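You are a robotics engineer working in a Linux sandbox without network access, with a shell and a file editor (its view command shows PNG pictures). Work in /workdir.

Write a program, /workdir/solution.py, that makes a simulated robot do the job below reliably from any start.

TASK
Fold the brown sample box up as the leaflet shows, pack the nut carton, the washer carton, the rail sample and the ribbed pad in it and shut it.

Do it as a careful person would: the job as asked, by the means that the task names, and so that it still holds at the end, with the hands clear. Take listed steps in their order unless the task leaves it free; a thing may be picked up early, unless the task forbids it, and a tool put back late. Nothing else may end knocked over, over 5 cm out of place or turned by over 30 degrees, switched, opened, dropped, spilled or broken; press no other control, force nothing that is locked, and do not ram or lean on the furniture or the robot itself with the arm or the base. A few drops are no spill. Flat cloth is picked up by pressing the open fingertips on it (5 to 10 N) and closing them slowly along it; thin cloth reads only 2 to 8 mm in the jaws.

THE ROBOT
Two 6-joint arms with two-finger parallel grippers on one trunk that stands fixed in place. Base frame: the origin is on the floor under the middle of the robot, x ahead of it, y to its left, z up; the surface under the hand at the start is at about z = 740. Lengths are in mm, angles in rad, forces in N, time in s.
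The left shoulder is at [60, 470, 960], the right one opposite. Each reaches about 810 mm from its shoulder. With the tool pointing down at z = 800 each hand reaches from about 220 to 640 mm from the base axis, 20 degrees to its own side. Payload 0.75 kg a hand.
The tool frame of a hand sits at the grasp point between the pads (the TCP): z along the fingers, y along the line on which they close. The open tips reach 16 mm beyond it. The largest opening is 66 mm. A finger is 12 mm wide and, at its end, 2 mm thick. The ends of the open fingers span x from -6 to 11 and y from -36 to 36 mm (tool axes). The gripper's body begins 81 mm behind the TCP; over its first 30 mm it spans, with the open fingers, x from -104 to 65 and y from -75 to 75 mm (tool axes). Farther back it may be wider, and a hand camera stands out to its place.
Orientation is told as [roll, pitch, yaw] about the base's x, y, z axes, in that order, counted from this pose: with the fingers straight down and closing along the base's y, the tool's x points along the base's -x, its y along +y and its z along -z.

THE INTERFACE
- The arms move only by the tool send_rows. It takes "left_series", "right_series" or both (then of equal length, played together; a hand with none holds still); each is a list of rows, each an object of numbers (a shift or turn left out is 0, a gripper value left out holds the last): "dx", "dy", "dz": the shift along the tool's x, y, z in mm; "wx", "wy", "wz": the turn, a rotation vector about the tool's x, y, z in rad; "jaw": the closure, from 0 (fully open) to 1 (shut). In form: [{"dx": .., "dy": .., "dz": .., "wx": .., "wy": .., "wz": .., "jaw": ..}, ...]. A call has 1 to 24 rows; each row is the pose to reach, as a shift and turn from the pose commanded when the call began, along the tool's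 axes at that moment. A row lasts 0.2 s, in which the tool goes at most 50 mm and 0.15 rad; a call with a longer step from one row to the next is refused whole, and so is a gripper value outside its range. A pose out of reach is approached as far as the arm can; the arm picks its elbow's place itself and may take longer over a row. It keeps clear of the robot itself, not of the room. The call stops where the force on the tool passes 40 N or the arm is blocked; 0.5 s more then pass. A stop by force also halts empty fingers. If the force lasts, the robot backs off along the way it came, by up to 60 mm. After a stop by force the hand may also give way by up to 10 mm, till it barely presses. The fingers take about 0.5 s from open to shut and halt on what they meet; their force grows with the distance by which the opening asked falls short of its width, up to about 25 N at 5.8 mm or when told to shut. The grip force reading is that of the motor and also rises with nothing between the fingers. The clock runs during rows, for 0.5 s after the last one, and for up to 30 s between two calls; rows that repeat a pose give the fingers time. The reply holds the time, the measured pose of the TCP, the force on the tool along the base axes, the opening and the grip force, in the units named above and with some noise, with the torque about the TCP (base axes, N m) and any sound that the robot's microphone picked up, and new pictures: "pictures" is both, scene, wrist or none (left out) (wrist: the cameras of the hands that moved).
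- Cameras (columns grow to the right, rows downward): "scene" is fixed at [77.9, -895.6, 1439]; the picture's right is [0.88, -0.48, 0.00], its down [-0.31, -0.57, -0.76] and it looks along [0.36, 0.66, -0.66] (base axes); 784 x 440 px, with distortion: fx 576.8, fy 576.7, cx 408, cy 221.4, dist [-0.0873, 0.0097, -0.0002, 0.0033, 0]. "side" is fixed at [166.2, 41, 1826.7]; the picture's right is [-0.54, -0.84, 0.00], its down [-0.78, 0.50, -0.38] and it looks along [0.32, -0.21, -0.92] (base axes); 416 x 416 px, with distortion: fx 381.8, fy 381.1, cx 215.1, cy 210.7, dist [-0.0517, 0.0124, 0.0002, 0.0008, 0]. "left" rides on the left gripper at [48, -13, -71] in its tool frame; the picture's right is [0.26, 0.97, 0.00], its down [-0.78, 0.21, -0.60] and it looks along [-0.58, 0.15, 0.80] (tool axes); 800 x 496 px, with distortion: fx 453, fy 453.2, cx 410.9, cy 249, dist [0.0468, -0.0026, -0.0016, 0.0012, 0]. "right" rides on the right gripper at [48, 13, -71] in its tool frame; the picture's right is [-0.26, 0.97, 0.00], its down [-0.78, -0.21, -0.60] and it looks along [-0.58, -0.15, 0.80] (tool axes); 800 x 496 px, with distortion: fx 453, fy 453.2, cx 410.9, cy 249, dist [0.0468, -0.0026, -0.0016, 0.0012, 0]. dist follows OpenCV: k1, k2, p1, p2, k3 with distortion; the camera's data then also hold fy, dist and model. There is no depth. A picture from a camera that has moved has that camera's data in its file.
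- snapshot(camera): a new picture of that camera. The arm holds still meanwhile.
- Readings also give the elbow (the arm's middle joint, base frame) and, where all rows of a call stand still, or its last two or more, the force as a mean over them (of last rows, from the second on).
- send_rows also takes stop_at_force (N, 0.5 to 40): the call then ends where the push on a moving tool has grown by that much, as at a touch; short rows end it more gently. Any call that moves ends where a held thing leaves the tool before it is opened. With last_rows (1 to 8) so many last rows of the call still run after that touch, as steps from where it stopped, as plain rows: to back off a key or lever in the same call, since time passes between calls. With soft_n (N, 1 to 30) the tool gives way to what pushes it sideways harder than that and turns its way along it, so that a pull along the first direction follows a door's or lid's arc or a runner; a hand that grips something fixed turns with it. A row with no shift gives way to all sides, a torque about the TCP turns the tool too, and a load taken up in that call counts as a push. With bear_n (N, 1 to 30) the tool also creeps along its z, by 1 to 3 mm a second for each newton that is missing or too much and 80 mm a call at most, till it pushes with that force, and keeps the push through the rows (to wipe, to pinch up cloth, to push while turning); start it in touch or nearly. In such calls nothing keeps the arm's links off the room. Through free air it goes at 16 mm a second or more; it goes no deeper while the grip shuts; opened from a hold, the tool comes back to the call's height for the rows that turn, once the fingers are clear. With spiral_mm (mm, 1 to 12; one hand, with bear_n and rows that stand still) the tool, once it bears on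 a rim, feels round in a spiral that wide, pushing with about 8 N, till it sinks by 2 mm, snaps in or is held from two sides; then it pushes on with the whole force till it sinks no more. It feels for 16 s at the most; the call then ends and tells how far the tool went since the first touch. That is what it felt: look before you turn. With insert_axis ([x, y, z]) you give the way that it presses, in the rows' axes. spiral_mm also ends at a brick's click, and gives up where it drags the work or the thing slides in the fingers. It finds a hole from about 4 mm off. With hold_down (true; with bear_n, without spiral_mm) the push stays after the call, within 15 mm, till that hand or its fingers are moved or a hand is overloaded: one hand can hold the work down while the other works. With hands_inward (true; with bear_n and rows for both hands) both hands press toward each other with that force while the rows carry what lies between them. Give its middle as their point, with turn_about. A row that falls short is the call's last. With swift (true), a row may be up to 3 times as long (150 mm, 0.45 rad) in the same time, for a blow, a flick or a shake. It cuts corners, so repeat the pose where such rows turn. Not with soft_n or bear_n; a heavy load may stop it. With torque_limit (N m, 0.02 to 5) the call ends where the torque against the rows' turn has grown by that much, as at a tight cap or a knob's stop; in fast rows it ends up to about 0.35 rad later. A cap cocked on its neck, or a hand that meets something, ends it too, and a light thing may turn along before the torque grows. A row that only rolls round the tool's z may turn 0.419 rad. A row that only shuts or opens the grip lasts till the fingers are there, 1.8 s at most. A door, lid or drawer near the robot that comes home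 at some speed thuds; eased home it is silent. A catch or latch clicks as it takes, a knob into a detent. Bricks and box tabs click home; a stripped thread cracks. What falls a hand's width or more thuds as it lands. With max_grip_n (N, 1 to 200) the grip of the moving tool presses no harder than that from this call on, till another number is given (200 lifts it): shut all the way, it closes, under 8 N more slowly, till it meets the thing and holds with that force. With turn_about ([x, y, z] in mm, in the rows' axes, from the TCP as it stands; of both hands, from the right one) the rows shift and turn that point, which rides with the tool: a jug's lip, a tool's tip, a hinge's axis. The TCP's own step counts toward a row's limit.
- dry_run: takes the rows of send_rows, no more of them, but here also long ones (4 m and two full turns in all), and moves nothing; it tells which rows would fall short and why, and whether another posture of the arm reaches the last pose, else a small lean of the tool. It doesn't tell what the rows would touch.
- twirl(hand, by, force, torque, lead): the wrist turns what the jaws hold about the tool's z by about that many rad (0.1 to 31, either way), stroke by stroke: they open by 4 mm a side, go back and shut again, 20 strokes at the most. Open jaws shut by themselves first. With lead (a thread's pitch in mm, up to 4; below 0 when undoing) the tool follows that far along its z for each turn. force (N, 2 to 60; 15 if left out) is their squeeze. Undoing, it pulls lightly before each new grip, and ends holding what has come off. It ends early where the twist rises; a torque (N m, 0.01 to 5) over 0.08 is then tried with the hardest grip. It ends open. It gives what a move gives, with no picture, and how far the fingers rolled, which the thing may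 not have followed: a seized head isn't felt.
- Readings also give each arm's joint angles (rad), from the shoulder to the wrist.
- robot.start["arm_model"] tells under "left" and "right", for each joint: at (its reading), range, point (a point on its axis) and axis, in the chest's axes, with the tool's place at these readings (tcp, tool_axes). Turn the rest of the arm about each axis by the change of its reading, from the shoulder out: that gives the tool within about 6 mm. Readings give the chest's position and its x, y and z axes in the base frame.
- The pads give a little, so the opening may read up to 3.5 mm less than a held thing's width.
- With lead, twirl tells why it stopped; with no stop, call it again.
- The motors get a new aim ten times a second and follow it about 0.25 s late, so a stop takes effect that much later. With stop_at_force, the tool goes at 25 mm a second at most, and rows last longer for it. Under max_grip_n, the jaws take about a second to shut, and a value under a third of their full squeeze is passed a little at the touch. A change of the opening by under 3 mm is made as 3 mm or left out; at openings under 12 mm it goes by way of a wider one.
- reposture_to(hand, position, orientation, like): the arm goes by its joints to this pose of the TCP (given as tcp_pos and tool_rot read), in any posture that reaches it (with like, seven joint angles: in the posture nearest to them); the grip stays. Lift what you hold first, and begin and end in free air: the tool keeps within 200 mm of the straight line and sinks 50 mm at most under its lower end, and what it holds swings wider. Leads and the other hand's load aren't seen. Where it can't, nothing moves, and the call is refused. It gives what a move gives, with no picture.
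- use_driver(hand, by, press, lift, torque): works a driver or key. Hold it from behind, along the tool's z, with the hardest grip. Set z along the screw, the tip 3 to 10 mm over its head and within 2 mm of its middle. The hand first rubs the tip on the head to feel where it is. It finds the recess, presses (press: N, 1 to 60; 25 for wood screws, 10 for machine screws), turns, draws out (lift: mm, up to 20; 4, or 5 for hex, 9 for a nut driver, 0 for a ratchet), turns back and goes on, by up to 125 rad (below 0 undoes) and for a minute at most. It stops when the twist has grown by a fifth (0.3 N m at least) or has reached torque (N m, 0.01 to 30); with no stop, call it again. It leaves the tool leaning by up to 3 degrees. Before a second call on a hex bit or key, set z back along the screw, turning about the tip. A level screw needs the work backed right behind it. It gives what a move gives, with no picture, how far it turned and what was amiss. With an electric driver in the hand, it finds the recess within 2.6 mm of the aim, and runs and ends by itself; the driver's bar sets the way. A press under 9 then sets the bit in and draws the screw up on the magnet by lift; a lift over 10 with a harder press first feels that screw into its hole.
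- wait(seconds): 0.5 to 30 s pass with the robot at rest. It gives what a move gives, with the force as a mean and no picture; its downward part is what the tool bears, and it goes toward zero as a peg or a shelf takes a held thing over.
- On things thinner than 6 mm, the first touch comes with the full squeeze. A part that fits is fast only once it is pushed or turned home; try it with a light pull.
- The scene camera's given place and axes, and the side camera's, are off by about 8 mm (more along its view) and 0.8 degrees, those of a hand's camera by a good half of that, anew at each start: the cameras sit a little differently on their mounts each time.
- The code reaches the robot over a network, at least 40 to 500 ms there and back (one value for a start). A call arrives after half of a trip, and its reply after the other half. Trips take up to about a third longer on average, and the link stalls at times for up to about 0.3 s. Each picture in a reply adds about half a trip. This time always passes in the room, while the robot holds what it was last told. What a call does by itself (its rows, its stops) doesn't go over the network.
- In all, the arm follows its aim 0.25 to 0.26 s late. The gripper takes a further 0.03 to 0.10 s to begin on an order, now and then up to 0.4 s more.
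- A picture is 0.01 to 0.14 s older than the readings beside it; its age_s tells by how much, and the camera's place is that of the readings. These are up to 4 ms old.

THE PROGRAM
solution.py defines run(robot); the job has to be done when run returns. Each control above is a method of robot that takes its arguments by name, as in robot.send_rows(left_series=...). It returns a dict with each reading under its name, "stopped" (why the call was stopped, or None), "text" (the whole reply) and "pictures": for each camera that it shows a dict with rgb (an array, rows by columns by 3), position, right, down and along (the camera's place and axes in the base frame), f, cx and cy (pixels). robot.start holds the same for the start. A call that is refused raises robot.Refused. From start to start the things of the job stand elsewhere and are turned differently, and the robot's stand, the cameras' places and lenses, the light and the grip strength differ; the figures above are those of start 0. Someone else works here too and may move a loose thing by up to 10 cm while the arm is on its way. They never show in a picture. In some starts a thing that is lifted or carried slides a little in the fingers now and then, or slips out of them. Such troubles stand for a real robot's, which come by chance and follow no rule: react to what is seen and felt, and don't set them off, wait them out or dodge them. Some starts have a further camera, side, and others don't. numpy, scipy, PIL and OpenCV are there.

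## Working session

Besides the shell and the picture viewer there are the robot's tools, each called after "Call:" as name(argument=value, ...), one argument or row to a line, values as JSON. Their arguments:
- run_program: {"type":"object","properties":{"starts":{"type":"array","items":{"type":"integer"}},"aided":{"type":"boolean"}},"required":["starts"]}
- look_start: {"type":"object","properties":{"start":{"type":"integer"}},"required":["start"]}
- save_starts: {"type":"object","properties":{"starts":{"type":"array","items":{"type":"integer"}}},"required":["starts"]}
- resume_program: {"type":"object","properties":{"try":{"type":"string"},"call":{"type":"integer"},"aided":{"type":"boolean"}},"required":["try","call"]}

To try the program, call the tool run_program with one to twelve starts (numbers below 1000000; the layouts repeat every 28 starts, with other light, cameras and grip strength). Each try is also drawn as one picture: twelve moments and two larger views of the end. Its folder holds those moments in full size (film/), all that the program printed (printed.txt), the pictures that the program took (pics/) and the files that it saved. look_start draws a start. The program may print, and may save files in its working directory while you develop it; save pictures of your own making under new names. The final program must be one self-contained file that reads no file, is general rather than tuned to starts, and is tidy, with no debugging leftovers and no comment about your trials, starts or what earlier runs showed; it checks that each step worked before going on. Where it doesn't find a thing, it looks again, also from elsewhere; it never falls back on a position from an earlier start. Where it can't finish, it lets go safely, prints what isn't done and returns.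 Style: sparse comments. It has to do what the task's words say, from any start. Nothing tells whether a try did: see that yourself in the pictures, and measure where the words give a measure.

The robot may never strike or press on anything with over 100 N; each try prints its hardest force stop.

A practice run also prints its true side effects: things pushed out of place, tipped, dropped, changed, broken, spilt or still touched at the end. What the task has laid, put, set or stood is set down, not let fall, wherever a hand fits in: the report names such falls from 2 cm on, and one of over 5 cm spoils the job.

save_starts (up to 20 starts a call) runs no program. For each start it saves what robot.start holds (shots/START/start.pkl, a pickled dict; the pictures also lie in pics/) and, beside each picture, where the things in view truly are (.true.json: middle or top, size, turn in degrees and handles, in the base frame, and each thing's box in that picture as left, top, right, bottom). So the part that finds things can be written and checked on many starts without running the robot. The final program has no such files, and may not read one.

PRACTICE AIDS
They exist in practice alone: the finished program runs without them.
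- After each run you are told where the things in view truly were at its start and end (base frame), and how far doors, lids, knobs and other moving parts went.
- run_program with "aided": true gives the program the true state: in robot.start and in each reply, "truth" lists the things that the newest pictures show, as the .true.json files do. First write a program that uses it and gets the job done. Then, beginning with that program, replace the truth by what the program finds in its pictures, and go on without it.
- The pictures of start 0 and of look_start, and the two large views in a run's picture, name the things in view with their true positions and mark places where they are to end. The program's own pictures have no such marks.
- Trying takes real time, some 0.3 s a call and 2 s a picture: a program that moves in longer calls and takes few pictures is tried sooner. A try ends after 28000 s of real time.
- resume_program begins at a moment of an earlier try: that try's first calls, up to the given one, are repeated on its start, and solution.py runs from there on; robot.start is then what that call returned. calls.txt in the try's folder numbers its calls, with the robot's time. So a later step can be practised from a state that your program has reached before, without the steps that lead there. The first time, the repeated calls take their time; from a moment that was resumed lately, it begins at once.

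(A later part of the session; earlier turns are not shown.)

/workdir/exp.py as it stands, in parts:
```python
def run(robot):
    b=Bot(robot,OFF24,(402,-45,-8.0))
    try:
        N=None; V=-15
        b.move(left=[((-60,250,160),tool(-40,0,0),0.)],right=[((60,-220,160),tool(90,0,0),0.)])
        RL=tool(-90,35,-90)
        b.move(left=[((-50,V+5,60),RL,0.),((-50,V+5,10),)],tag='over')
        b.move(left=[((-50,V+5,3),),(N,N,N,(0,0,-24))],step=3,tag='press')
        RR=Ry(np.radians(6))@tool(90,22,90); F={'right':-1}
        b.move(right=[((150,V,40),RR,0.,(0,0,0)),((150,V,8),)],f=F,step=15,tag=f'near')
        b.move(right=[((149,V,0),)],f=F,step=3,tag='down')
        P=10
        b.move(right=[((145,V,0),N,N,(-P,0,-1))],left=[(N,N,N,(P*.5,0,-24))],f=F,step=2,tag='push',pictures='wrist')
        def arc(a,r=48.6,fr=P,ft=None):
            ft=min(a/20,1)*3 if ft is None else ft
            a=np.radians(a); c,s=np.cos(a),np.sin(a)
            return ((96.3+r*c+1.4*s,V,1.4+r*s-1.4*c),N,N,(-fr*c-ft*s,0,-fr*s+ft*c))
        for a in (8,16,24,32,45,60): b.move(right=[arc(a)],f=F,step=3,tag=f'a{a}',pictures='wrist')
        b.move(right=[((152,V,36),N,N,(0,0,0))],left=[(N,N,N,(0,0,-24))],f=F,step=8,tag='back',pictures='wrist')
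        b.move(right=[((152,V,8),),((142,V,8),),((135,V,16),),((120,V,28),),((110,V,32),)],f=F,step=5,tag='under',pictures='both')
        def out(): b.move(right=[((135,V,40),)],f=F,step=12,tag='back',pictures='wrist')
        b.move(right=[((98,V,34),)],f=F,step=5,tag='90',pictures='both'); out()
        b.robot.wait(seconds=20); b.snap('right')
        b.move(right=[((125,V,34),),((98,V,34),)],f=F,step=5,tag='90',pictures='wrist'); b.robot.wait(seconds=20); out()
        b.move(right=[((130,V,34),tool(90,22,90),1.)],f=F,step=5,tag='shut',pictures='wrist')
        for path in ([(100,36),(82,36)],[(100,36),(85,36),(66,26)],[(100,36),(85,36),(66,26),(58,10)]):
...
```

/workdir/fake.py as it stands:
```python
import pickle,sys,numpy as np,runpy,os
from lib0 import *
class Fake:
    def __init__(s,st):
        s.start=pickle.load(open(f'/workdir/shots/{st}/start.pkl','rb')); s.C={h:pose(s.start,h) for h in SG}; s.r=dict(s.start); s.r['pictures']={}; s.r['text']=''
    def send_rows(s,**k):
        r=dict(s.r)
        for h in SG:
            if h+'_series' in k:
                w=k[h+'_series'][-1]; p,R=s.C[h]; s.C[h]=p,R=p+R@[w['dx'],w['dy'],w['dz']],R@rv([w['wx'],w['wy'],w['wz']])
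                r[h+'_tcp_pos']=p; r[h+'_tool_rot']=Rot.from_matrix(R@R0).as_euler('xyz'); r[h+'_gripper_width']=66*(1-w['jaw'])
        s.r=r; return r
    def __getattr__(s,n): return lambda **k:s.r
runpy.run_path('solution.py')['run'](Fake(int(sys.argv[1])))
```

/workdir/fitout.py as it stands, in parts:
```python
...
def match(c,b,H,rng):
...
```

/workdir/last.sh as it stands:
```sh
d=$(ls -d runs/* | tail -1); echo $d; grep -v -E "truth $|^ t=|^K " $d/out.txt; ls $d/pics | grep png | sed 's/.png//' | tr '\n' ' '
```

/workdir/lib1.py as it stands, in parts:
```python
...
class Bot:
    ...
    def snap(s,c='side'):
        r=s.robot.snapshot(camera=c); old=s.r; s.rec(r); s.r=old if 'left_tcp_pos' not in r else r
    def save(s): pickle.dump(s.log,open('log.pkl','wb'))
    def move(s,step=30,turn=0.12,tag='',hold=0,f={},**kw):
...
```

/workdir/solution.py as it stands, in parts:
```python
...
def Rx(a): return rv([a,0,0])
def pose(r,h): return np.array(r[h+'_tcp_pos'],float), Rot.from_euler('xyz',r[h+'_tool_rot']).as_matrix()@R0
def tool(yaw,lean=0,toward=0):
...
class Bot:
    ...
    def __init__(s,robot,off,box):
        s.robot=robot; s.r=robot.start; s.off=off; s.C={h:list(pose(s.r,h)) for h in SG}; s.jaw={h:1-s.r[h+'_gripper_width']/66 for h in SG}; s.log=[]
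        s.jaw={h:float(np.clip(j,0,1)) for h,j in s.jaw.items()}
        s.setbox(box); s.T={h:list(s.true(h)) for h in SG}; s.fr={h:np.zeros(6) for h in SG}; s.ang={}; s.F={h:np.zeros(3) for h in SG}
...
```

```bash
cd /workdir; python3 - <<'E'
s=open('exp.py').read()
i=s.index("        def out()")
s=s[:i]+'''        def ap(a,r=36):
            a=np.radians(a); return ((96.3+r*np.cos(a)+1.5*np.sin(a),V,1.4+r*np.sin(a)-1.5*np.cos(a)),N,N,(-3*np.sin(a),0,3*np.cos(a)))
        last=80
        for a in (110,135,160,178):
            b.move(right=[ap(x) for x in np.linspace(last,a,5)],f=F,step=6,tag=f'over{a}',pictures='both')
            last=.55*a-25
            b.move(right=[ap(x)[:3]+((0,0,0),) for x in np.linspace(a,last,6)],f=F,step=8,tag='back',pictures='both')
        b.move(right=[((140,V,30),)],f=F,tag='away',pictures='both')
        b.robot.wait(seconds=30); b.snap('right')
    finally: b.save()
'''
s=s.replace('(-50,V+5','(-58,V+5').replace("for a in (8,16,24,32,45,60): b.move(right=[arc(a)],f=F,step=3,tag=f'a{a}',pictures='wrist')","b.move(right=[arc(a) for a in (8,16,24,32,45,60)],f=F,step=3,tag='lift',pictures='wrist')")
open('exp.py','w').write(s)
E
cat lib1.py exp.py > solution.py; python3 fake.py 24; tail -3 out.txt
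```

```text
away t=0.0 r at [140.7 -16.   26.4] lag [ 0.7 -1.  -3.6] 0.2deg F [-0.  0. -0.] w 66.0
   ! 
   ! 
```

Call:
run_program(
  starts=[24],
  aided=true,
)

```text
start 24: the program ran to its end; ended at 87 s after 20 calls; force stops 0; side effects: sb box is still touched; picture: runs/017_start24/film.png
truly, at the start (base frame, mm): brown sample box middle [402.0, -45.0, 741.0], turned -8.0 degrees; nut carton middle [432.0, 356.0, 749.0], turned 172.0 degrees; brown sample box inside top [402.0, -43.0, 743.0], turned -8.0 degrees; washer carton middle [293.0, 285.0, 749.0], turned -59.0 degrees; rail sample middle [441.0, -330.0, 750.0], turned -111.0 degrees; ribbed pad middle [659.0, -319.0, 749.0], turned 154.0 degrees; brown sample box left front ear middle [268.0, -130.0, 741.0], turned to -0.0 degrees (shut 90.0, open 0.0); brown sample box front wall middle [388.0, -145.0, 741.0], turned to -0.0 degrees (shut 90.0, open 0.0); brown sample box wall top middle [384.0, -172.0, 741.0], turned to -0.0 degrees (shut 90.0, open 0.0); brown sample box inner wall middle [381.0, -198.0, 741.0], turned to 0.0 degrees (shut 90.0, open 0.0); brown sample box left side middle [282.0, -28.0, 741.0], turned to 0.0 degrees (shut 90.0, open 0.0); brown sample box left back ear middle [296.0, 71.0, 741.0], turned to 0.0 degrees (shut 90.0, open 0.0); brown sample box right front ear middle [507.0, -162.0, 741.0], turned to -0.0 degrees (shut 90.0, open 0.0); brown sample box left lid wing middle [319.0, 168.0, 741.0], turned to 0.0 degrees (shut 90.0, open 0.0); brown sample box right side middle [521.0, -61.0, 741.0], turned to 0.0 degrees (shut 90.0, open 0.0); brown sample box back wall middle [415.0, 55.0, 741.0], turned to -0.0 degrees (shut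 90.0, open 0.0)
truly, at the end (base frame, mm): brown sample box middle [401.0, -45.0, 741.0], turned -8.0 degrees; nut carton middle [432.0, 356.0, 749.0], turned 172.0 degrees; brown sample box inside top [401.0, -43.0, 743.0], turned -8.0 degrees; washer carton middle [293.0, 285.0, 749.0], turned -59.0 degrees; rail sample middle [441.0, -330.0, 750.0], turned -111.0 degrees; ribbed pad middle [659.0, -319.0, 749.0], turned 154.0 degrees; brown sample box right side middle [500.0, -60.0, 765.0], turned to 79.8 degrees (shut 90.0, open 0.0); brown sample box left side middle [281.0, -28.0, 742.0], turned to 0.1 degrees (shut 90.0, open 0.0); brown sample box right front ear middle [486.0, -161.0, 765.0], turned to -1.2 degrees (shut 90.0, open 0.0); brown sample box front wall middle [386.0, -145.0, 742.0], turned to 0.0 degrees (shut 90.0, open 0.0); brown sample box left front ear middle [267.0, -129.0, 742.0], turned to 0.0 degrees (shut 90.0, open 0.0); brown sample box right back ear middle [515.0, 39.0, 765.0], turned to -1.2 degrees (shut 90.0, open 0.0); brown sample box back wall middle [415.0, 55.0, 741.0], turned to 0.1 degrees (shut 90.0, open 0.0); brown sample box left back ear middle [296.0, 72.0, 742.0], turned to 0.1 degrees (shut 90.0, open 0.0); brown sample box wall top middle [382.0, -172.0, 742.0], turned to -0.0 degrees (shut 90.0, open 0.0); brown sample box inner wall middle [378.0, -198.0, 742.0], turned to -0.0 degrees (shut 90.0, open 0.0)
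truly, parts that move: brown sample box left front ear turns from 90 (shut) to 0 (open) degrees: -0 at the start, -0 to -0 on the way, 0 at the end; brown sample box front wall turns from 90 (shut) to 0 (open) degrees: -0 at the start, -0 to -0 on the way, 0 at the end; brown sample box wall top turns from 90 (shut) to 0 (open) degrees: -0 at the start, -0 to -0 on the way, -0 at the end; brown sample box inner wall turns from 90 (shut) to 0 (open) degrees: 0 at the start, 0 to 0 on the way, -0 at the end; brown sample box left side turns from 90 (shut) to 0 (open) degrees: 0 at the start, 0 to 0.1 on the way, 0.1 at the end; brown sample box left back ear turns from 90 (shut) to 0 (open) degrees: 0 at the start, 0 to 0.1 on the way, 0.1 at the end; brown sample box right front ear turns from 90 (shut) to 0 (open) degrees: -0 at the start, -9.7 to -0 on the way, -1.2 at the end; brown sample box left lid wing turns from 90 (shut) to 0 (open) degrees: 0 at the start, 0 to 0 on the way, 0 at the end
```

```bash
cd /workdir; sh last.sh
```

```text
runs/017_start24
      truth box [402.0, -45.0, 741.0] -8.0 tilt 0
over t=6.2 l at [-60.1  -9.8  10.6] lag [-2.1  0.2  0.6] 0.4deg F [-7.  8.  4.] w 66.0
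press t=9.2 l at [-57.8 -10.6   1.9] lag [ 0.2 -0.6 -1.1] 1.4deg F [-1.  2. 23.] w 66.0
near t=14.0 r at [148.4 -15.5   5.4] lag [-1.6 -0.6 -2.4] 0.4deg F [-2. -1.  3.] w 66.0
down t=15.3 r at [148.6 -15.    0.7] lag [-0.2 -0.   0.8] 0.3deg F [-6. -7.  8.] w 65.6
push t=16.9 l at [-57.8 -10.5   2.2] lag [ 0.2 -0.5 -0.9] 1.3deg F [-7.  1. 26.] w 66.0
push t=16.9 r at [144.1 -13.1   0.8] lag [-0.8  1.9  1.3] 0.9deg F [24.  9. -4.] w 66.0
lift t=22.1 r at [119.5 -14.   43.6] lag [-2.2  1.2  1.5] 1.2deg F [18.  7.  2.] w 66.0
      truth box [401.0, -45.0, 741.0] -8.0 tilt 0, right side=62
back t=23.8 l at [-58.3 -10.6   2.1] lag [-0.3 -0.6 -1. ] 1.3deg F [-1. -1. 21.] w 66.0
back t=23.8 r at [151.6 -15.6  32.8] lag [-0.4 -0.5 -2.8] 0.7deg F [-12. -11.   2.] w 66.0
      truth right side=29
under t=28.6 r at [116.8 -19.4  28.6] lag [ 6.8 -3.9 -3.4] 0.9deg F [15. 12. -6.] w 66.0
      truth right side=63
over110 t=30.8 r at [ 89.7 -19.5  33.8] lag [ 4.4 -4.1 -1.6] 0.8deg F [16.  9. -4.] w 66.0
      truth right side=104
back t=34.0 r at [124.3 -13.7  18.9] lag [-2.2  1.2 -2.1] 0.3deg F [-10.  -9.   1.] w 66.0
      truth right side=53
over135 t=37.7 r at [ 74.6 -15.6  27.6] lag [ 2.8 -0.6 -0.2] 0.3deg F [14. 10. -3.] w 66.0
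      truth right side=132
back t=40.9 r at [119.7 -14.7  25.9] lag [-1.2  0.3 -1.6] 0.2deg F [-10.  -9.   2.] w 66.0
      truth right side=68
over160 t=44.5 r at [ 73.4 -13.8  23.5] lag [10.3  1.2  7.7] 1.7deg F [ 9.  6. 11.] w 66.0
      truth right side=139, right front ear=-7, right back ear=-7
back t=47.8 r at [112.9 -14.4  30.8] lag [-1.1  0.5 -1.9] 0.3deg F [-9. -7.  3.] w 66.0
      truth right side=76, right front ear=-1, right back ear=-1
over178 t=51.4 r at [ 76.2 -12.6  20.4] lag [15.7  2.5 15.1] 2.7deg F [ 6.  2. 16.] w 66.0
      truth right side=140, right front ear=-10, right back ear=-10
back t=54.6 r at [107.8 -14.9  33.7] lag [-0.5  0.1 -1.5] 0.3deg F [-10.  -9.   3.] w 66.0
      truth right side=80, right front ear=-1, right back ear=-1
away t=56.0 r at [139.1 -16.2  28.1] lag [-0.9 -1.  -1.7] 0.5deg F [-12. -10.   3.] w 66.0
000_left 000_right 000_scene 000_side 008_left 008_right 009_right 011_left 011_right 012_right 012_scene 013_right 013_scene 014_right 014_scene 015_right 015_scene 016_right 016_scene 017_right 017_scene 018_right 018_scene 019_right 019_scene 020_right 020_scene 021_right 021_scene 024_right 
```

```bash
cd /workdir; cat > col.py <<'E'
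import numpy as np, cv2, itertools
from scipy.spatial import ConvexHull
from scipy.spatial.transform import Rotation as Rot
def rv(w): return Rot.from_rotvec(w).as_matrix()
class Hull:
    def __init__(s,name,V,sp=5):
        s.name=name; s.V=V=np.array(V,float); h=ConvexHull(V); E=np.unique(h.equations.round(6),axis=0); s.E=E
        on=np.abs(V@E[:,:3].T+E[:,3])<1e-3; s.faces=[]; pts=[]
        for k in range(len(E)):
            i=np.where(on[:,k])[0]; c=V[i].mean(0); a=V[i[0]]-c; b=np.cross(E[k,:3],a); i=i[np.argsort(np.arctan2((V[i]-c)@b,(V[i]-c)@a))]; s.faces.append(i)
            for m,n in zip(i,np.roll(i,1)):
                if m<n: pts.append(np.linspace(V[m],V[n],int(np.linalg.norm(V[m]-V[n])/sp)+2))
        s.P=np.vstack(pts); s.c=V.mean(0); s.r=np.linalg.norm(V-s.c,axis=1).max()
def bx(x,y,z): return list(itertools.product(x,y,z))
def finger(sg): return Hull('finger'+'+-'[sg<0],[(x,sg*y,z) for z,xs,ys in((16,(-1.6,6.8),(0,.3)),(15,(-2,8.4),(.1,2.2)),(-20,(-15,15),(3.5,18)),(-40,(-21,20),(5,25)),(-68,(-27,26),(6,26))) for x in xs for y in ys],3)
FING={1:finger(1),-1:finger(-1)}
BODY=[Hull('rail',bx((-34,24),(-75,75),(-110,-68))),Hull('mount',bx((-112,-60),(-23,23),(-138,-88))),Hull('bracket',bx((-60,-30),(-18,18),(-130,-92))),Hull('wrist',bx((-35,35),(-30,30),(-230,-110)))]
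STALK={s:Hull('stalk',bx((24,65),(13*s-10,13*s+10),(-100,-68))) for s in (1,-1)}
FORE=Hull('fore',bx((-32,32),(-32,32),(-20,320)),10)
PLAT=Hull('platform',bx((-200,180),(-700,700),(600,833)),15)
def hand(h,p,R,w,elbow=None):
    o=[(FING[s],p+R[:,1]*s*w/2,R) for s in (1,-1)]+[(b,p,R) for b in BODY+[STALK[1 if h=='right' else -1]]]
    if elbow is not None:
        z=(p-200*R[:,2]-elbow); z/=np.linalg.norm(z); y=np.cross([0,0,1],z); y/=np.linalg.norm(y); o.append((FORE,elbow,np.c_[np.cross(y,z),y,z]))
    return o
def rect(u0,u1,v0,v1): return [(u0,v0),(u1,v0),(u1,v1),(u0,v1)]
PAN={'floor':(None,None,None,rect(-96.3,96.3,-76.6,76.6)),
 'front wall':('floor',(0,-76.6),(-1,0),rect(-93,93,-124.6,-76.6)),'wall top':('front wall',(0,-124.6),(-1,0),rect(-93,93,-131.5,-124.6)),'inner wall':('wall top',(0,-131.5),(-1,0),rect(-92,92,-176.1,-131.5)),
 'back wall':('floor',(0,76.6),(1,0),rect(-92,92,76.6,124.5)),'lid':('back wall',(0,124.5),(1,0),rect(-92,92,124.5,267.6)),'lid flap':('lid',(0,267.6),(1,0),[(-86.9,267.6),(86.9,267.6),(75.2,306.9),(-75.2,306.9)])}
for n,s in (('right',1),('left',-1)):
    m=lambda P:[(s*u,v) for u,v in P]
    PAN[n+' side']=('floor',(96.3*s,0),(0,-s),m(rect(96.3,144.9,-73.3,73.3)))
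    PAN[n+' front ear']=(n+' side',(0,-73.3),(-1,0),m([(99.5,-73.3),(143,-73.3),(143,-111.8),(133,-131.8),(99.5,-131.8)]))
    PAN[n+' back ear']=(n+' side',(0,73.3),(1,0),m([(99.4,73.3),(142.4,73.3),(142.4,108.7),(132.4,128.6),(99.4,128.6)]))
    PAN[n+' lid wing']=('lid',(92*s,0),(0,-s),m([(91.9,130.5),(104.6,135),(117.4,148.2),(131.6,174.1),(131.6,245.2),(92.4,260.6)]))
PH={n:Hull(n,[(u,v,z) for u,v in P[3] for z in (0,3)]) for n,P in PAN.items()}
def box(bp,bR,ang):
    T={}
    for n,(par,o,ax,_) in PAN.items():
        if par is None: T[n]=(bp,bR); continue
        p,R=T[par]; o=np.array([*o,1.4]); Q=rv(np.radians(ang.get(n,0))*np.array([*ax,0.])); T[n]=(p+R@(o-Q@o),R@Q)
    return [(PH[n],*T[n]) for n in PAN]
def d1(a,b):
    P=(a[0].P@a[2].T+a[1]-b[1])@b[2]; return (P@b[0].E[:,:3].T+b[0].E[:,3]).max(1).min()
def dist(A,B,lim=40):
    o={}
    for a in A:
        for b in B:
            if np.linalg.norm(a[1]+a[2]@a[0].c-b[1]-b[2]@b[0].c)-a[0].r-b[0].r<lim:
                d=min(d1(a,b),d1(b,a))
                if d<lim: o[a[0].name,b[0].name]=d
    return o
def low(A): return {a[0].name:(a[0].V@a[2][2]+a[1][2]).min()-740 for a in A}
def draw(groups,c,az,el,sc=1.3,size=(460,400)):
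    a,e=np.radians([az,el]); d=-np.array([np.cos(e)*np.cos(a),np.cos(e)*np.sin(a),np.sin(e)]); r=np.array([-np.sin(a),np.cos(a),0]); dn=np.cross(d,r)
    im=np.full((size[1],size[0],3),255,np.uint8); zb=np.full(im.shape[:2],1e9); Y,X=np.mgrid[:size[1],:size[0]]
    for G,col in groups:
        for H,p,R in G:
            V=H.V@R.T+p-c; U=np.c_[V@r*sc+size[0]/2,V@dn*sc+size[1]/2]
            for E,f in zip(H.E,H.faces):
                n=R@E[:3]
                if n@d>-1e-3: continue
                m=np.zeros(im.shape[:2],np.uint8); q=U[f].round().astype(np.int32); cv2.fillConvexPoly(m,q,1); cv2.polylines(m,[q],True,2)
                z=(n@V[f[0]]-(X-size[0]/2)/sc*(n@r)-(Y-size[1]/2)/sc*(n@dn))/(n@d); z=np.clip(z,(V[f]@d).min(),(V[f]@d).max()); k=(m>0)&(z<zb+.5)
                zb[k]=z[k]; im[k]=np.array(col)*(.55-.45*n@d); im[k&(m==2)]=np.array(col)*.4
    return im
E
cat > lib2.py <<'E'
import numpy as np, pickle, re
from scipy.spatial.transform import Rotation as Rot
R0=np.diag([-1.,1,-1])
KEYS=('dx','dy','dz','wx','wy','wz','jaw')
SG={'left':-1,'right':1}
TIP=np.array([2.6,0,16.])
FR=np.array([.0015,.016,.006,.002,.003,.003]); BIAS=np.array([0,.007,-.002,0,.003,0])
LOG=open('out.txt','w')
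def say(*a): print(*a,file=LOG,flush=True)
def rv(w): return Rot.from_rotvec(w).as_matrix()
def lg(R): return Rot.from_matrix(R).as_rotvec()
def Rz(a): return rv([0,0,a])
def Ry(a): return rv([0,a,0])
def Rx(a): return rv([a,0,0])
def pose(r,h): return np.array(r[h+'_tcp_pos'],float), Rot.from_euler('xyz',r[h+'_tool_rot']).as_matrix()@R0
def tool(yaw,u=0,v=0):
    "hand leaning back toward +u, +v by so many degrees"
    return Ry(np.radians(u))@Rx(-np.radians(v))@Rz(np.radians(yaw))@R0
def chain(h,q):
    s=SG[h]; sh=np.array([60,-470*s,960.]); A0=Rz(s*q[0]); A=A0@Ry(q[1]); e=sh+A@[59.6,0,300]; B=A@Ry(q[2]); w=e+B@[0,0,300]; Cc=B@Rz(s*q[3]); R=Cc@Ry(q[4])@Rz(s*q[5])
    return np.array([sh,sh,e,w,w,w]),np.array([[0,0,s],A0[:,1],A0[:,1],s*B[:,2],Cc[:,1],s*R[:,2]]),R
def fk(h,q):
    o,a,R=chain(h,q); return o[3]+200*R[:,2],R
def ik(h,p,R):
    s=SG[h]; w=p-200*R[:,2]-[60,-470*s,960]; r=np.hypot(w[0],w[1]); d=np.linalg.norm(w); L=np.hypot(59.6,300); b=np.arctan2(59.6,300)
    c=(d*d-L*L-9e4)/(600*L)
    if c>1: raise ValueError(f'{h} unreachable {p.round()} {d:.0f}')
    g=np.arccos(c); q1=np.arctan2(r,w[2])-np.arctan2(300*np.sin(g),L+300*c)-b; q2=g+b; y=np.arctan2(w[1],w[0])
    M=(Rz(y)@Ry(q1+q2)).T@R
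    return np.array([s*y,q1,q2,s*np.arctan2(M[1,2],M[0,2]),np.arccos(M[2,2]),s*np.arctan2(M[2,1],-M[2,0])])
QLO=np.array([-3.05,-1.815,.3,-3.05,-1.83,-3.05])+.02; QHI=np.array([3.05,1.22,3.1,3.05,2.2,3.05])-.02
KP=np.array([60,330,380,22,70,8.])
def jac(h,q,pt):
    o,a,R=chain(h,q); return np.cross(a,pt-o)/1e3
def drop(R,f): return 4.3*abs(R[2,0])+(max(-2*f*R[2,1]-R[2,2]*-1.0,0) if f else 2*abs(R[2,1]))
def W(p=None,R=None,w=None,F=None,f=None): return dict(p=p,R=R,w=w,F=F,f=f)
class Bot:
    "all targets: box frame, tip point"
    def __init__(s,robot,off,box):
        s.robot=robot; s.r=robot.start; s.off=off; s.C={h:list(pose(s.r,h)) for h in SG}; s.log=[]
        s.w={h:float(np.clip(s.r[h+'_gripper_width'],0,66)) for h in SG}
        s.setbox(box); s.T={h:list(s.true(h)) for h in SG}; s.fr={h:np.zeros(6) for h in SG}; s.ang={}; s.F={h:np.zeros(3) for h in SG}; s.f={h:0 for h in SG}; s.exp={}
    def setbox(s,box): s.bp=np.array([box[0],box[1],740.]); s.bR=Rz(np.radians(box[2]))
    def true(s,h):
        p,R=fk(h,ik(h,*pose(s.r,h))+s.off[h]); return p+R@TIP,R
    def where(s,h):
        f=s.f[h]; p,R=s.true(h); return s.bR.T@(p+R[:,1]*f*s.r[h+'_gripper_width']/2-s.bp-[0,0,drop(R,f)])
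    def rec(s,r,tag=''):
        s.r=r; d={k:v for k,v in r.items() if k!='pictures'}; d['pictures']={c:{k:v for k,v in p.items() if k!='rgb'} for c,p in r.get('pictures',{}).items()}
        d['tag']=tag; d['C']={h:list(s.C[h]) for h in SG}; s.log.append(d)
        for l in r['text'].split('\n'):
            if l and not re.match(r'(time_s|left_|right_|chest |taken|\w+ joints allow)',l): say('   !',l[:300])
        if r.get('stopped'): say('   STOP',r['stopped'])
        if r.get('truth'):
            t=r['truth']; t=t['things'] if isinstance(t,dict) else t
            o=[]
            for x in t:
                n=x['name'][17:]
                if 'now' in x and abs(x['now']-s.ang.get(n,0))>0.9: o.append(f"{n}={x['now']:.0f}"); s.ang[n]=x['now']
                if x['name']=='brown sample box':
                    k=f"box {x['centre']} {x['yaw']} tilt {x['tilt']}"
                    if k!=s.ang.get('box'): o.append(k); s.ang['box']=k
                    s.truebox=x
            say('      truth',', '.join(o))
    def snap(s,c='side'):
        r=s.robot.snapshot(camera=c); old=s.r; s.rec(r); s.r=old if 'left_tcp_pos' not in r else r
    def save(s): pickle.dump(s.log,open('log.pkl','wb'))
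    def move(s,step=30,turn=0.12,tag='',hold=0,**kw):
        paths={h:kw.pop(h) for h in SG if h in kw}; seq={}; tg={h:[(*s.T[h],s.w[h])] for h in SG}
        for h,ws in paths.items():
            p0,Ra=s.T[h]; w0=s.w[h]; out=[]; q0=ik(h,p0-Ra@TIP,Ra); tg[h]=[]
            for x in ws:
                R=Ra if x['R'] is None else s.bR@x['R']; w=w0 if x['w'] is None else x['w']; f=s.f[h]=s.f[h] if x['f'] is None else x['f']
                p=p0 if x['p'] is None else s.bp+s.bR@np.array(x['p'],float)-R[:,1]*f*w/2+[0,0,drop(R,f)]
                F0=s.F[h]; F1=s.F[h]=F0 if x['F'] is None else s.bR@np.array(x['F'],float)
                qa=ik(h,p0-Ra@TIP,Ra); qb=ik(h,p-R@TIP,R); a=lg(Ra.T@R); far=np.linalg.norm(a)>.8 or np.linalg.norm(p-p0)>150
                n=max(int(np.ceil(max(np.linalg.norm(p-p0)/step,np.linalg.norm(a)/turn,np.linalg.norm(F1-F0)/3,abs(w-w0)/25,np.abs(qb-qa).max()/turn*far))),1)
                for k in range(1,n+1):
                    t=k/n; Rk=fk(h,qa+(qb-qa)*t)[1] if far else Ra@rv(a*t); pk=p0+(p-p0)*t; wk=w0+(w-w0)*t
                    q=ik(h,pk-Rk@TIP,Rk); s.fr[h]=np.clip(s.fr[h]+(q-q0)/.002,-1,1); q0=q
                    qc=q-s.off[h]+FR*s.fr[h]-BIAS+jac(h,q,pk+Rk[:,1]*f*wk/2)@(F0+(F1-F0)*t)/KP
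                    if (qc<QLO).any() or (qc>QHI).any(): raise ValueError(f'{tag} {h} limit {qc.round(2)}')
                    out.append((*fk(h,qc),1-wk/66)); tg[h].append((pk,Rk,wk))
                p0,Ra,w0=p,R,w
            seq[h]=out; s.T[h]=[p0,Ra]; s.w[h]=w0
        n=max(map(len,seq.values()))+hold
        for h in seq: seq[h]+=[seq[h][-1]]*(n-len(seq[h]))
        if hasattr(type(s.robot),'check'): s.robot.check(s,tag,tg)
        pic=kw.pop('pictures','none')
        for a in range(0,n,24):
            args={}
            for h in seq:
                p0,Ra=s.C[h]; args[h+'_series']=[dict(zip(KEYS,map(float,[*(Ra.T@(p-p0)),*lg(Ra.T@R),j]))) for p,R,j in seq[h][a:a+24]]
                p,R,j=seq[h][a:a+24][-1]; s.C[h]=[p,R]
            r=s.robot.send_rows(**args,**kw,pictures=pic if a+24>=n else 'none')
            if r['stopped'] or a+24>=n:
                s.r=r
                for h in seq:
                    p,R=s.true(h); say(f"{tag} t={r['time_s']} {h[0]} at {s.where(h).round(1)} lag {(s.bR.T@(p-s.T[h][0])).round(1)} {np.degrees(np.linalg.norm(lg(R@s.T[h][1].T))):.1f}deg F {(s.bR.T@r[h+'_ft_force']).round()} w {r[h+'_gripper_width']}")
            s.rec(r,tag)
            if r['stopped'] or 'out of reach' in r['text']: raise RuntimeError('stopped')
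        return r
OFF24={'left':np.array([-0.0016,0.007,-0.013,-0.0024,0.0237,-0.0034]),'right':np.array([0.0226,0.0026,-0.0011,-0.0568,-0.0142,0.0312])}
E
cat > fake.py <<'E'
import pickle,sys,numpy as np,runpy,os,cv2
import col
G=runpy.run_path('solution.py'); pose,rv,Rot,R0,SG,TIP=[G[k] for k in 'pose rv Rot R0 SG TIP'.split()]
SHOW=sys.argv[2:]; ims=[]
class Fake:
    def __init__(s,st):
        s.start=pickle.load(open(f'/workdir/shots/{st}/start.pkl','rb')); s.C={h:pose(s.start,h) for h in SG}; s.r=dict(s.start); s.r['pictures']={}; s.r['text']=''
    def check(s,b,tag,tg):
        n=max(map(len,tg.values())); res={}; B=col.box(b.bp,b.bR,b.exp)
        def put(d,pre,lim):
            for k,v in d.items():
                k=pre+(k if isinstance(k,str) else '/'.join(k))
                if v<lim: res[k]=min(v,res.get(k,99))
        for i in sorted(set(list(range(0,n,2))+[n-1])):
            H={}
            for h in SG:
                p,R,w=tg[h][min(i,len(tg[h])-1)]; p=p-R@TIP; H[h]=col.hand(h,p,R,w,G['chain'](h,G['ik'](h,p,R))[0][2])
                if i<len(tg[h]):
                    put(col.dist(H[h],[(col.PLAT,np.zeros(3),np.eye(3))]),h[0]+':',20); put(col.low(H[h][2:]),h[0]+':low ',30); put(col.dist(H[h][2:],B),h[0]+':',12)
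                    if i==n-1: put(col.dist(H[h][:2],B[1:]),h[0]+':',4)
            put(col.dist(H['left'],H['right']),'LR:',22)
        if res: print(tag,' '.join(f'{k}={v:.0f}' for k,v in sorted(res.items(),key=lambda x:x[1])[:7]))
        if tag in SHOW:
            g=[(B,(120,180,230)),(H['left'],(230,150,130)),(H['right'],(140,220,140))]; a=np.degrees(np.arctan2(b.bR[1,0],b.bR[0,0]))
            im=np.hstack([col.draw(g,b.bp+[0,0,z],a+az,el,1.0) for az,el,z in ((0,0,130),(-90,0,130),(-40,30,60))]); cv2.putText(im,tag,(5,20),0,.6,(0,0,255),2); ims.append(im)
    def send_rows(s,**k):
        r=dict(s.r)
        for h in SG:
            if h+'_series' in k:
                a=np.array([[0]*6]+[[w[x] for x in ('dx','dy','dz','wx','wy','wz')] for w in k[h+'_series']],float); Q=Rot.from_rotvec(a[:,3:])
                if np.linalg.norm(np.diff(a[:,:3],axis=0),axis=1).max()>50 or (Q[:-1].inv()*Q[1:]).magnitude().max()>.15: print('TOO LONG ROW',h,np.linalg.norm(np.diff(a[:,:3],axis=0),axis=1).max(),(Q[:-1].inv()*Q[1:]).magnitude().max())
                w=k[h+'_series'][-1]; p,R=s.C[h]; s.C[h]=p,R=p+R@[w['dx'],w['dy'],w['dz']],R@rv([w['wx'],w['wy'],w['wz']])
                r[h+'_tcp_pos']=p; r[h+'_tool_rot']=Rot.from_matrix(R@R0).as_euler('xyz'); r[h+'_gripper_width']=66*(1-w['jaw'])
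        s.r=r; return r
    def __getattr__(s,n): return lambda **k:s.r
try: G['run'](Fake(int(sys.argv[1])))
finally:
    if ims: cv2.imwrite('v/m.png',np.vstack(ims))
E
cat > exp.py <<'E'
Z=np.array([0,0,1.])
def arcpt(o,n,a,r,Fr=0,Ft=0,**k):
    a=np.radians(a); e=n*np.cos(a)+Z*np.sin(a); t=Z*np.cos(a)-n*np.sin(a)
    return W(o+1.4*Z+r*e-1.4*t,F=Ft*t-Fr*e,**k)
def lift(b,h,o,n,L,R,f,top=60,P=10,M=3):
    g='left' if h=='right' else 'right'; o=np.array([*o,0.]); n=np.array([*n,0.]); Fh=b.bR.T@b.F[g]
    b.move(**{h:[W(o+n*(L+6)+Z*70,R,66,(0,0,0),f),W(o+n*(L+6)+Z*10)]},tag='near')
    b.move(**{h:[W(o+n*(L+4))]},step=3,tag='down')
    b.move(**{h:[W(o+n*L,F=-P*n-Z)],g:[W(F=Fh+.5*P*n)]},step=2,tag='push')
    b.move(**{h:[arcpt(o,n,a,L,P,min(a/20,1)*M) for a in np.linspace(8,top,7)]},step=L/16,tag='lift',pictures='wrist')
    b.move(**{h:[W(o+n*(L+7)+Z*L*np.sin(np.radians(top))*.85,F=(0,0,0))],g:[W(F=Fh)]},step=8,tag='back',pictures='wrist')
def side(b,s):
    n=np.array([s,0,0.]); R=tool(90,6*s,-22); o=np.array([96.3*s,-5,0])
    lift(b,'right',o[:2],n[:2],48.6,R,-s)
    o=np.array([96.3*s,-40,0]); nm=('right' if s>0 else 'left')+' side'; b.exp[nm]=28
    b.move(right=[W(o+n*u+Z*z) for u,z in ((56,30),(56,8),(46,8),(38,16),(24,28))],step=6,tag='under')
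    b.exp[nm]=135
    b.move(right=[arcpt(o,n,a,36,0,3) for a in np.linspace(65,150,7)],step=6,tag='over',pictures='both')
    b.exp[nm]=76
    b.move(right=[arcpt(o,n,a,36) for a in np.linspace(130,70,4)]+[W(o+n*25+Z*75)],step=10,tag='off',pictures='both')
def ear(b,h,s,e,R):
    o=np.array([101*s,73.3*e,0]); pt=lambda a,r=40,z=20: W(o+r*np.array([-s*np.sin(np.radians(a)),e*np.cos(np.radians(a)),0])+Z*z,R,0,f=0)
    b.move(**{h:[pt(-40,42,75),pt(-40,42)]},tag='ear near')
    b.exp[('right' if s>0 else 'left')+(' back' if e>0 else ' front')+' ear']=130
    b.move(**{h:[pt(a) for a in np.linspace(-20,125,8)]},step=8,tag='ear',pictures='both')
    b.exp[('right' if s>0 else 'left')+(' back' if e>0 else ' front')+' ear']=72
    b.move(**{h:[pt(90),pt(55),pt(50,40,75)]},step=12,tag='ear off',pictures='both')
def hold(b,h,p,R,w,F=22):
    b.move(**{h:[W((*p,70),R,w,(0,0,0),0),W((*p,10))]},tag='hold over')
    b.move(**{h:[W((*p,3)),W(F=(0,0,-F))]},step=3,tag='hold')
def run(robot):
    b=Bot(robot,OFF24,(402,-45,-8.0))
    try:
        b.move(left=[W((-60,250,160),tool(-40),66)],right=[W((60,-220,160),tool(90),66)],tag='go')
        hold(b,'left',(0,20),tool(-90,0,38),50)
        side(b,1)
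        b.move(right=[W((0,-90,75),f=0)],tag='cross')
        side(b,-1)
        ear(b,'right',-1,-1,tool(45,0,-15))
        ear(b,'right',1,-1,tool(45,0,-15))
    finally: b.save()
E
cat lib2.py exp.py > solution.py; python3 fake.py 24 over ear
```

```text
down r:finger-/right side=4
push r:finger-/right side=-0
lift LR:mount/rail=2 LR:mount/finger+=16
back LR:mount/rail=9
over r:finger-/right side=-1 LR:mount/mount=0 LR:mount/bracket=13
off LR:mount/mount=4 LR:mount/bracket=12
near r:rail/platform=12
down r:finger+/left side=4 r:rail/platform=12
push r:finger+/left side=-0 r:rail/platform=13
lift LR:mount/rail=2 r:rail/platform=16 LR:mount/finger-=16
back LR:mount/rail=9 r:rail/platform=14
under r:rail/platform=7
over r:finger+/left side=-1 LR:mount/mount=0 LR:mount/bracket=13
off LR:mount/mount=4 LR:mount/bracket=12
ear near r:finger-/left front ear=-0 r:stalk/platform=14 r:rail/platform=18
ear LR:mount/mount=-13 r:finger+/left front ear=-2 r:finger-/left front ear=1 LR:mount/bracket=16 r:stalk/platform=19 r:rail/platform=19
ear off LR:mount/mount=-8 LR:mount/bracket=21
ear near r:finger+/right front ear=2
ear r:finger+/right front ear=-3 r:finger-/right front ear=-2 LR:mount/rail=10
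ear off LR:mount/rail=12
```

View /workdir/v/m.png

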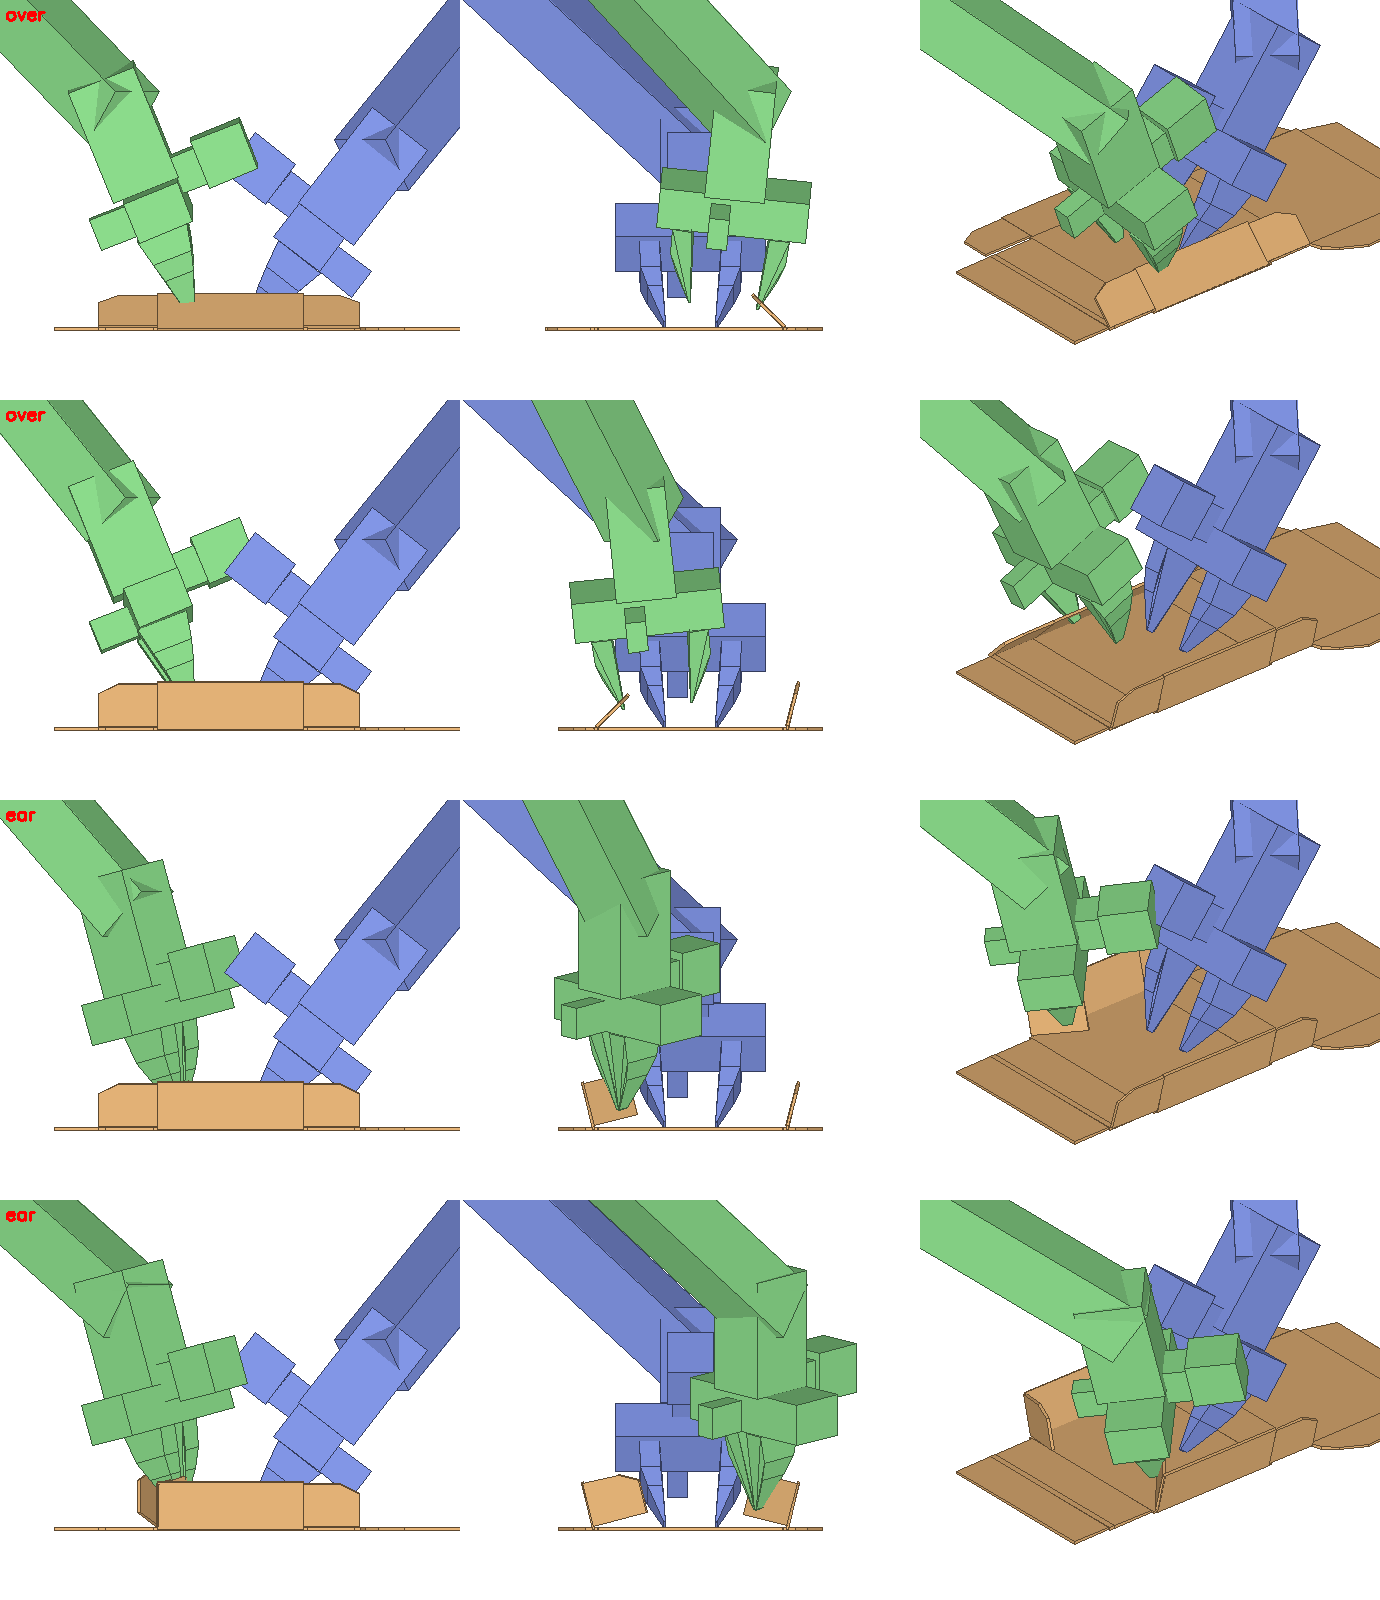

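```bash
cd /workdir; python3 - <<'E'
s=open('exp.py').read()
i=s.index("def run(robot)")
s=s[:i]+'''def front(b):
    lift(b,'right',(0,-76.6),(0,-1),99.5,tool(0,0,-8),-1,top=60,P=6,M=2)
def run(robot):
    b=Bot(robot,OFF24,(402,-45,-8.0))
    try:
        b.move(left=[W((-40,200,160),tool(90,0,20),66)],right=[W((60,-220,160),tool(90),66)],tag='go')
        hold(b,'left',(0,20),tool(90,0,32),50)
        side(b,1)
        b.move(right=[W((0,-90,75),f=0)],tag='cross')
        side(b,-1)
        ear(b,'right',-1,-1,tool(10,5,-20))
        ear(b,'right',1,-1,tool(10,0,-20))
        front(b)
    finally: b.save()
'''
open('exp.py','w').write(s)
E
cat lib2.py exp.py > solution.py; python3 fake.py 24
```

```text
down r:finger-/right side=4
push r:finger-/right side=-0
lift LR:stalk/finger+=15 LR:stalk/rail=17
back LR:stalk/finger+=22
over r:finger-/right side=-1 LR:stalk/mount=21
near r:rail/platform=12
down r:finger+/left side=4 r:rail/platform=12
push r:finger+/left side=-0 r:rail/platform=13
lift r:rail/platform=16
back r:rail/platform=14
under r:rail/platform=7
over r:finger+/left side=-1
ear near r:finger-/left front ear=2 r:finger+/left front ear=2
ear r:finger+/left front ear=-1 r:finger-/left front ear=-1
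ear r:finger+/right front ear=-4 r:finger-/right front ear=-1 LR:stalk/rail=22
down r:finger-/inner wall=4
push r:finger-/inner wall=0
```

Call:
run_program(
  starts=[24],
  aided=true,
)

```text
start 24: the program ran to its end; ended at 94 s after 31 calls; force stops 0; side effects: sb box is still touched; picture: runs/018_start24/film.png
truly, at the start (base frame, mm): brown sample box middle [402.0, -45.0, 741.0], turned -8.0 degrees; nut carton middle [432.0, 356.0, 749.0], turned 172.0 degrees; brown sample box inside top [402.0, -43.0, 743.0], turned -8.0 degrees; washer carton middle [293.0, 285.0, 749.0], turned -59.0 degrees; rail sample middle [441.0, -330.0, 750.0], turned -111.0 degrees; ribbed pad middle [659.0, -319.0, 749.0], turned 154.0 degrees; brown sample box left front ear middle [268.0, -130.0, 741.0], turned to -0.0 degrees (shut 90.0, open 0.0); brown sample box front wall middle [388.0, -145.0, 741.0], turned to -0.0 degrees (shut 90.0, open 0.0); brown sample box wall top middle [384.0, -172.0, 741.0], turned to -0.0 degrees (shut 90.0, open 0.0); brown sample box inner wall middle [381.0, -198.0, 741.0], turned to 0.0 degrees (shut 90.0, open 0.0); brown sample box left side middle [282.0, -28.0, 741.0], turned to 0.0 degrees (shut 90.0, open 0.0); brown sample box left back ear middle [296.0, 71.0, 741.0], turned to 0.0 degrees (shut 90.0, open 0.0); brown sample box right front ear middle [507.0, -162.0, 741.0], turned to -0.0 degrees (shut 90.0, open 0.0); brown sample box left lid wing middle [319.0, 168.0, 741.0], turned to 0.0 degrees (shut 90.0, open 0.0); brown sample box right side middle [521.0, -61.0, 741.0], turned to 0.0 degrees (shut 90.0, open 0.0); brown sample box back wall middle [415.0, 55.0, 741.0], turned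 to -0.0 degrees (shut 90.0, open 0.0)
truly, at the end (base frame, mm): brown sample box middle [424.0, -29.0, 741.0], turned -3.0 degrees; nut carton middle [432.0, 356.0, 749.0], turned 172.0 degrees; brown sample box inside top [424.0, -27.0, 743.0], turned -3.0 degrees; washer carton middle [293.0, 285.0, 749.0], turned -59.0 degrees; rail sample middle [441.0, -330.0, 750.0], turned -111.0 degrees; ribbed pad middle [659.0, -319.0, 749.0], turned 154.0 degrees; brown sample box back wall middle [429.0, 72.0, 741.0], turned to 0.1 degrees (shut 90.0, open 0.0); brown sample box inner wall middle [415.0, -184.0, 743.0], turned to 0.9 degrees (shut 90.0, open 0.0); brown sample box wall top middle [416.0, -157.0, 742.0], turned to 0.7 degrees (shut 90.0, open 0.0); brown sample box right side middle [528.0, -35.0, 764.0], turned to 70.6 degrees (shut 90.0, open 0.0); brown sample box left side middle [320.0, -23.0, 765.0], turned to 73.4 degrees (shut 90.0, open 0.0); brown sample box left front ear middle [316.0, -125.0, 765.0], turned to 3.8 degrees (shut 90.0, open 0.0); brown sample box front wall middle [418.0, -130.0, 742.0], turned to 0.7 degrees (shut 90.0, open 0.0); brown sample box right back ear middle [534.0, 65.0, 764.0], turned to -1.0 degrees (shut 90.0, open 0.0); brown sample box left back ear middle [324.0, 77.0, 764.0], turned to -4.8 degrees (shut 90.0, open 0.0); brown sample box right front ear middle [522.0, -137.0, 764.0], turned to -1.0 degrees (shut 90.0, open 0.0)
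truly, parts that move: brown sample box left front ear turns from 90 (shut) to 0 (open) degrees: -0 at the start, -11.7 to 16.8 on the way, 3.8 at the end; brown sample box front wall turns from 90 (shut) to 0 (open) degrees: -0 at the start, -4.4 to 0.8 on the way, 0.7 at the end; brown sample box wall top turns from 90 (shut) to 0 (open) degrees: -0 at the start, -0.1 to 2 on the way, 0.7 at the end; brown sample box inner wall turns from 90 (shut) to 0 (open) degrees: 0 at the start, 0 to 1.8 on the way, 0.9 at the end; brown sample box left side turns from 90 (shut) to 0 (open) degrees: 0 at the start, 0 to 141.4 on the way, 73.4 at the end; brown sample box left back ear turns from 90 (shut) to 0 (open) degrees: 0 at the start, -11.7 to 0.1 on the way, -4.8 at the end; brown sample box right front ear turns from 90 (shut) to 0 (open) degrees: -0 at the start, -2.5 to -0 on the way, -1 at the end; brown sample box left lid wing turns from 90 (shut) to 0 (open) degrees: 0 at the start, 0 to 0 on the way, 0 at the end
```

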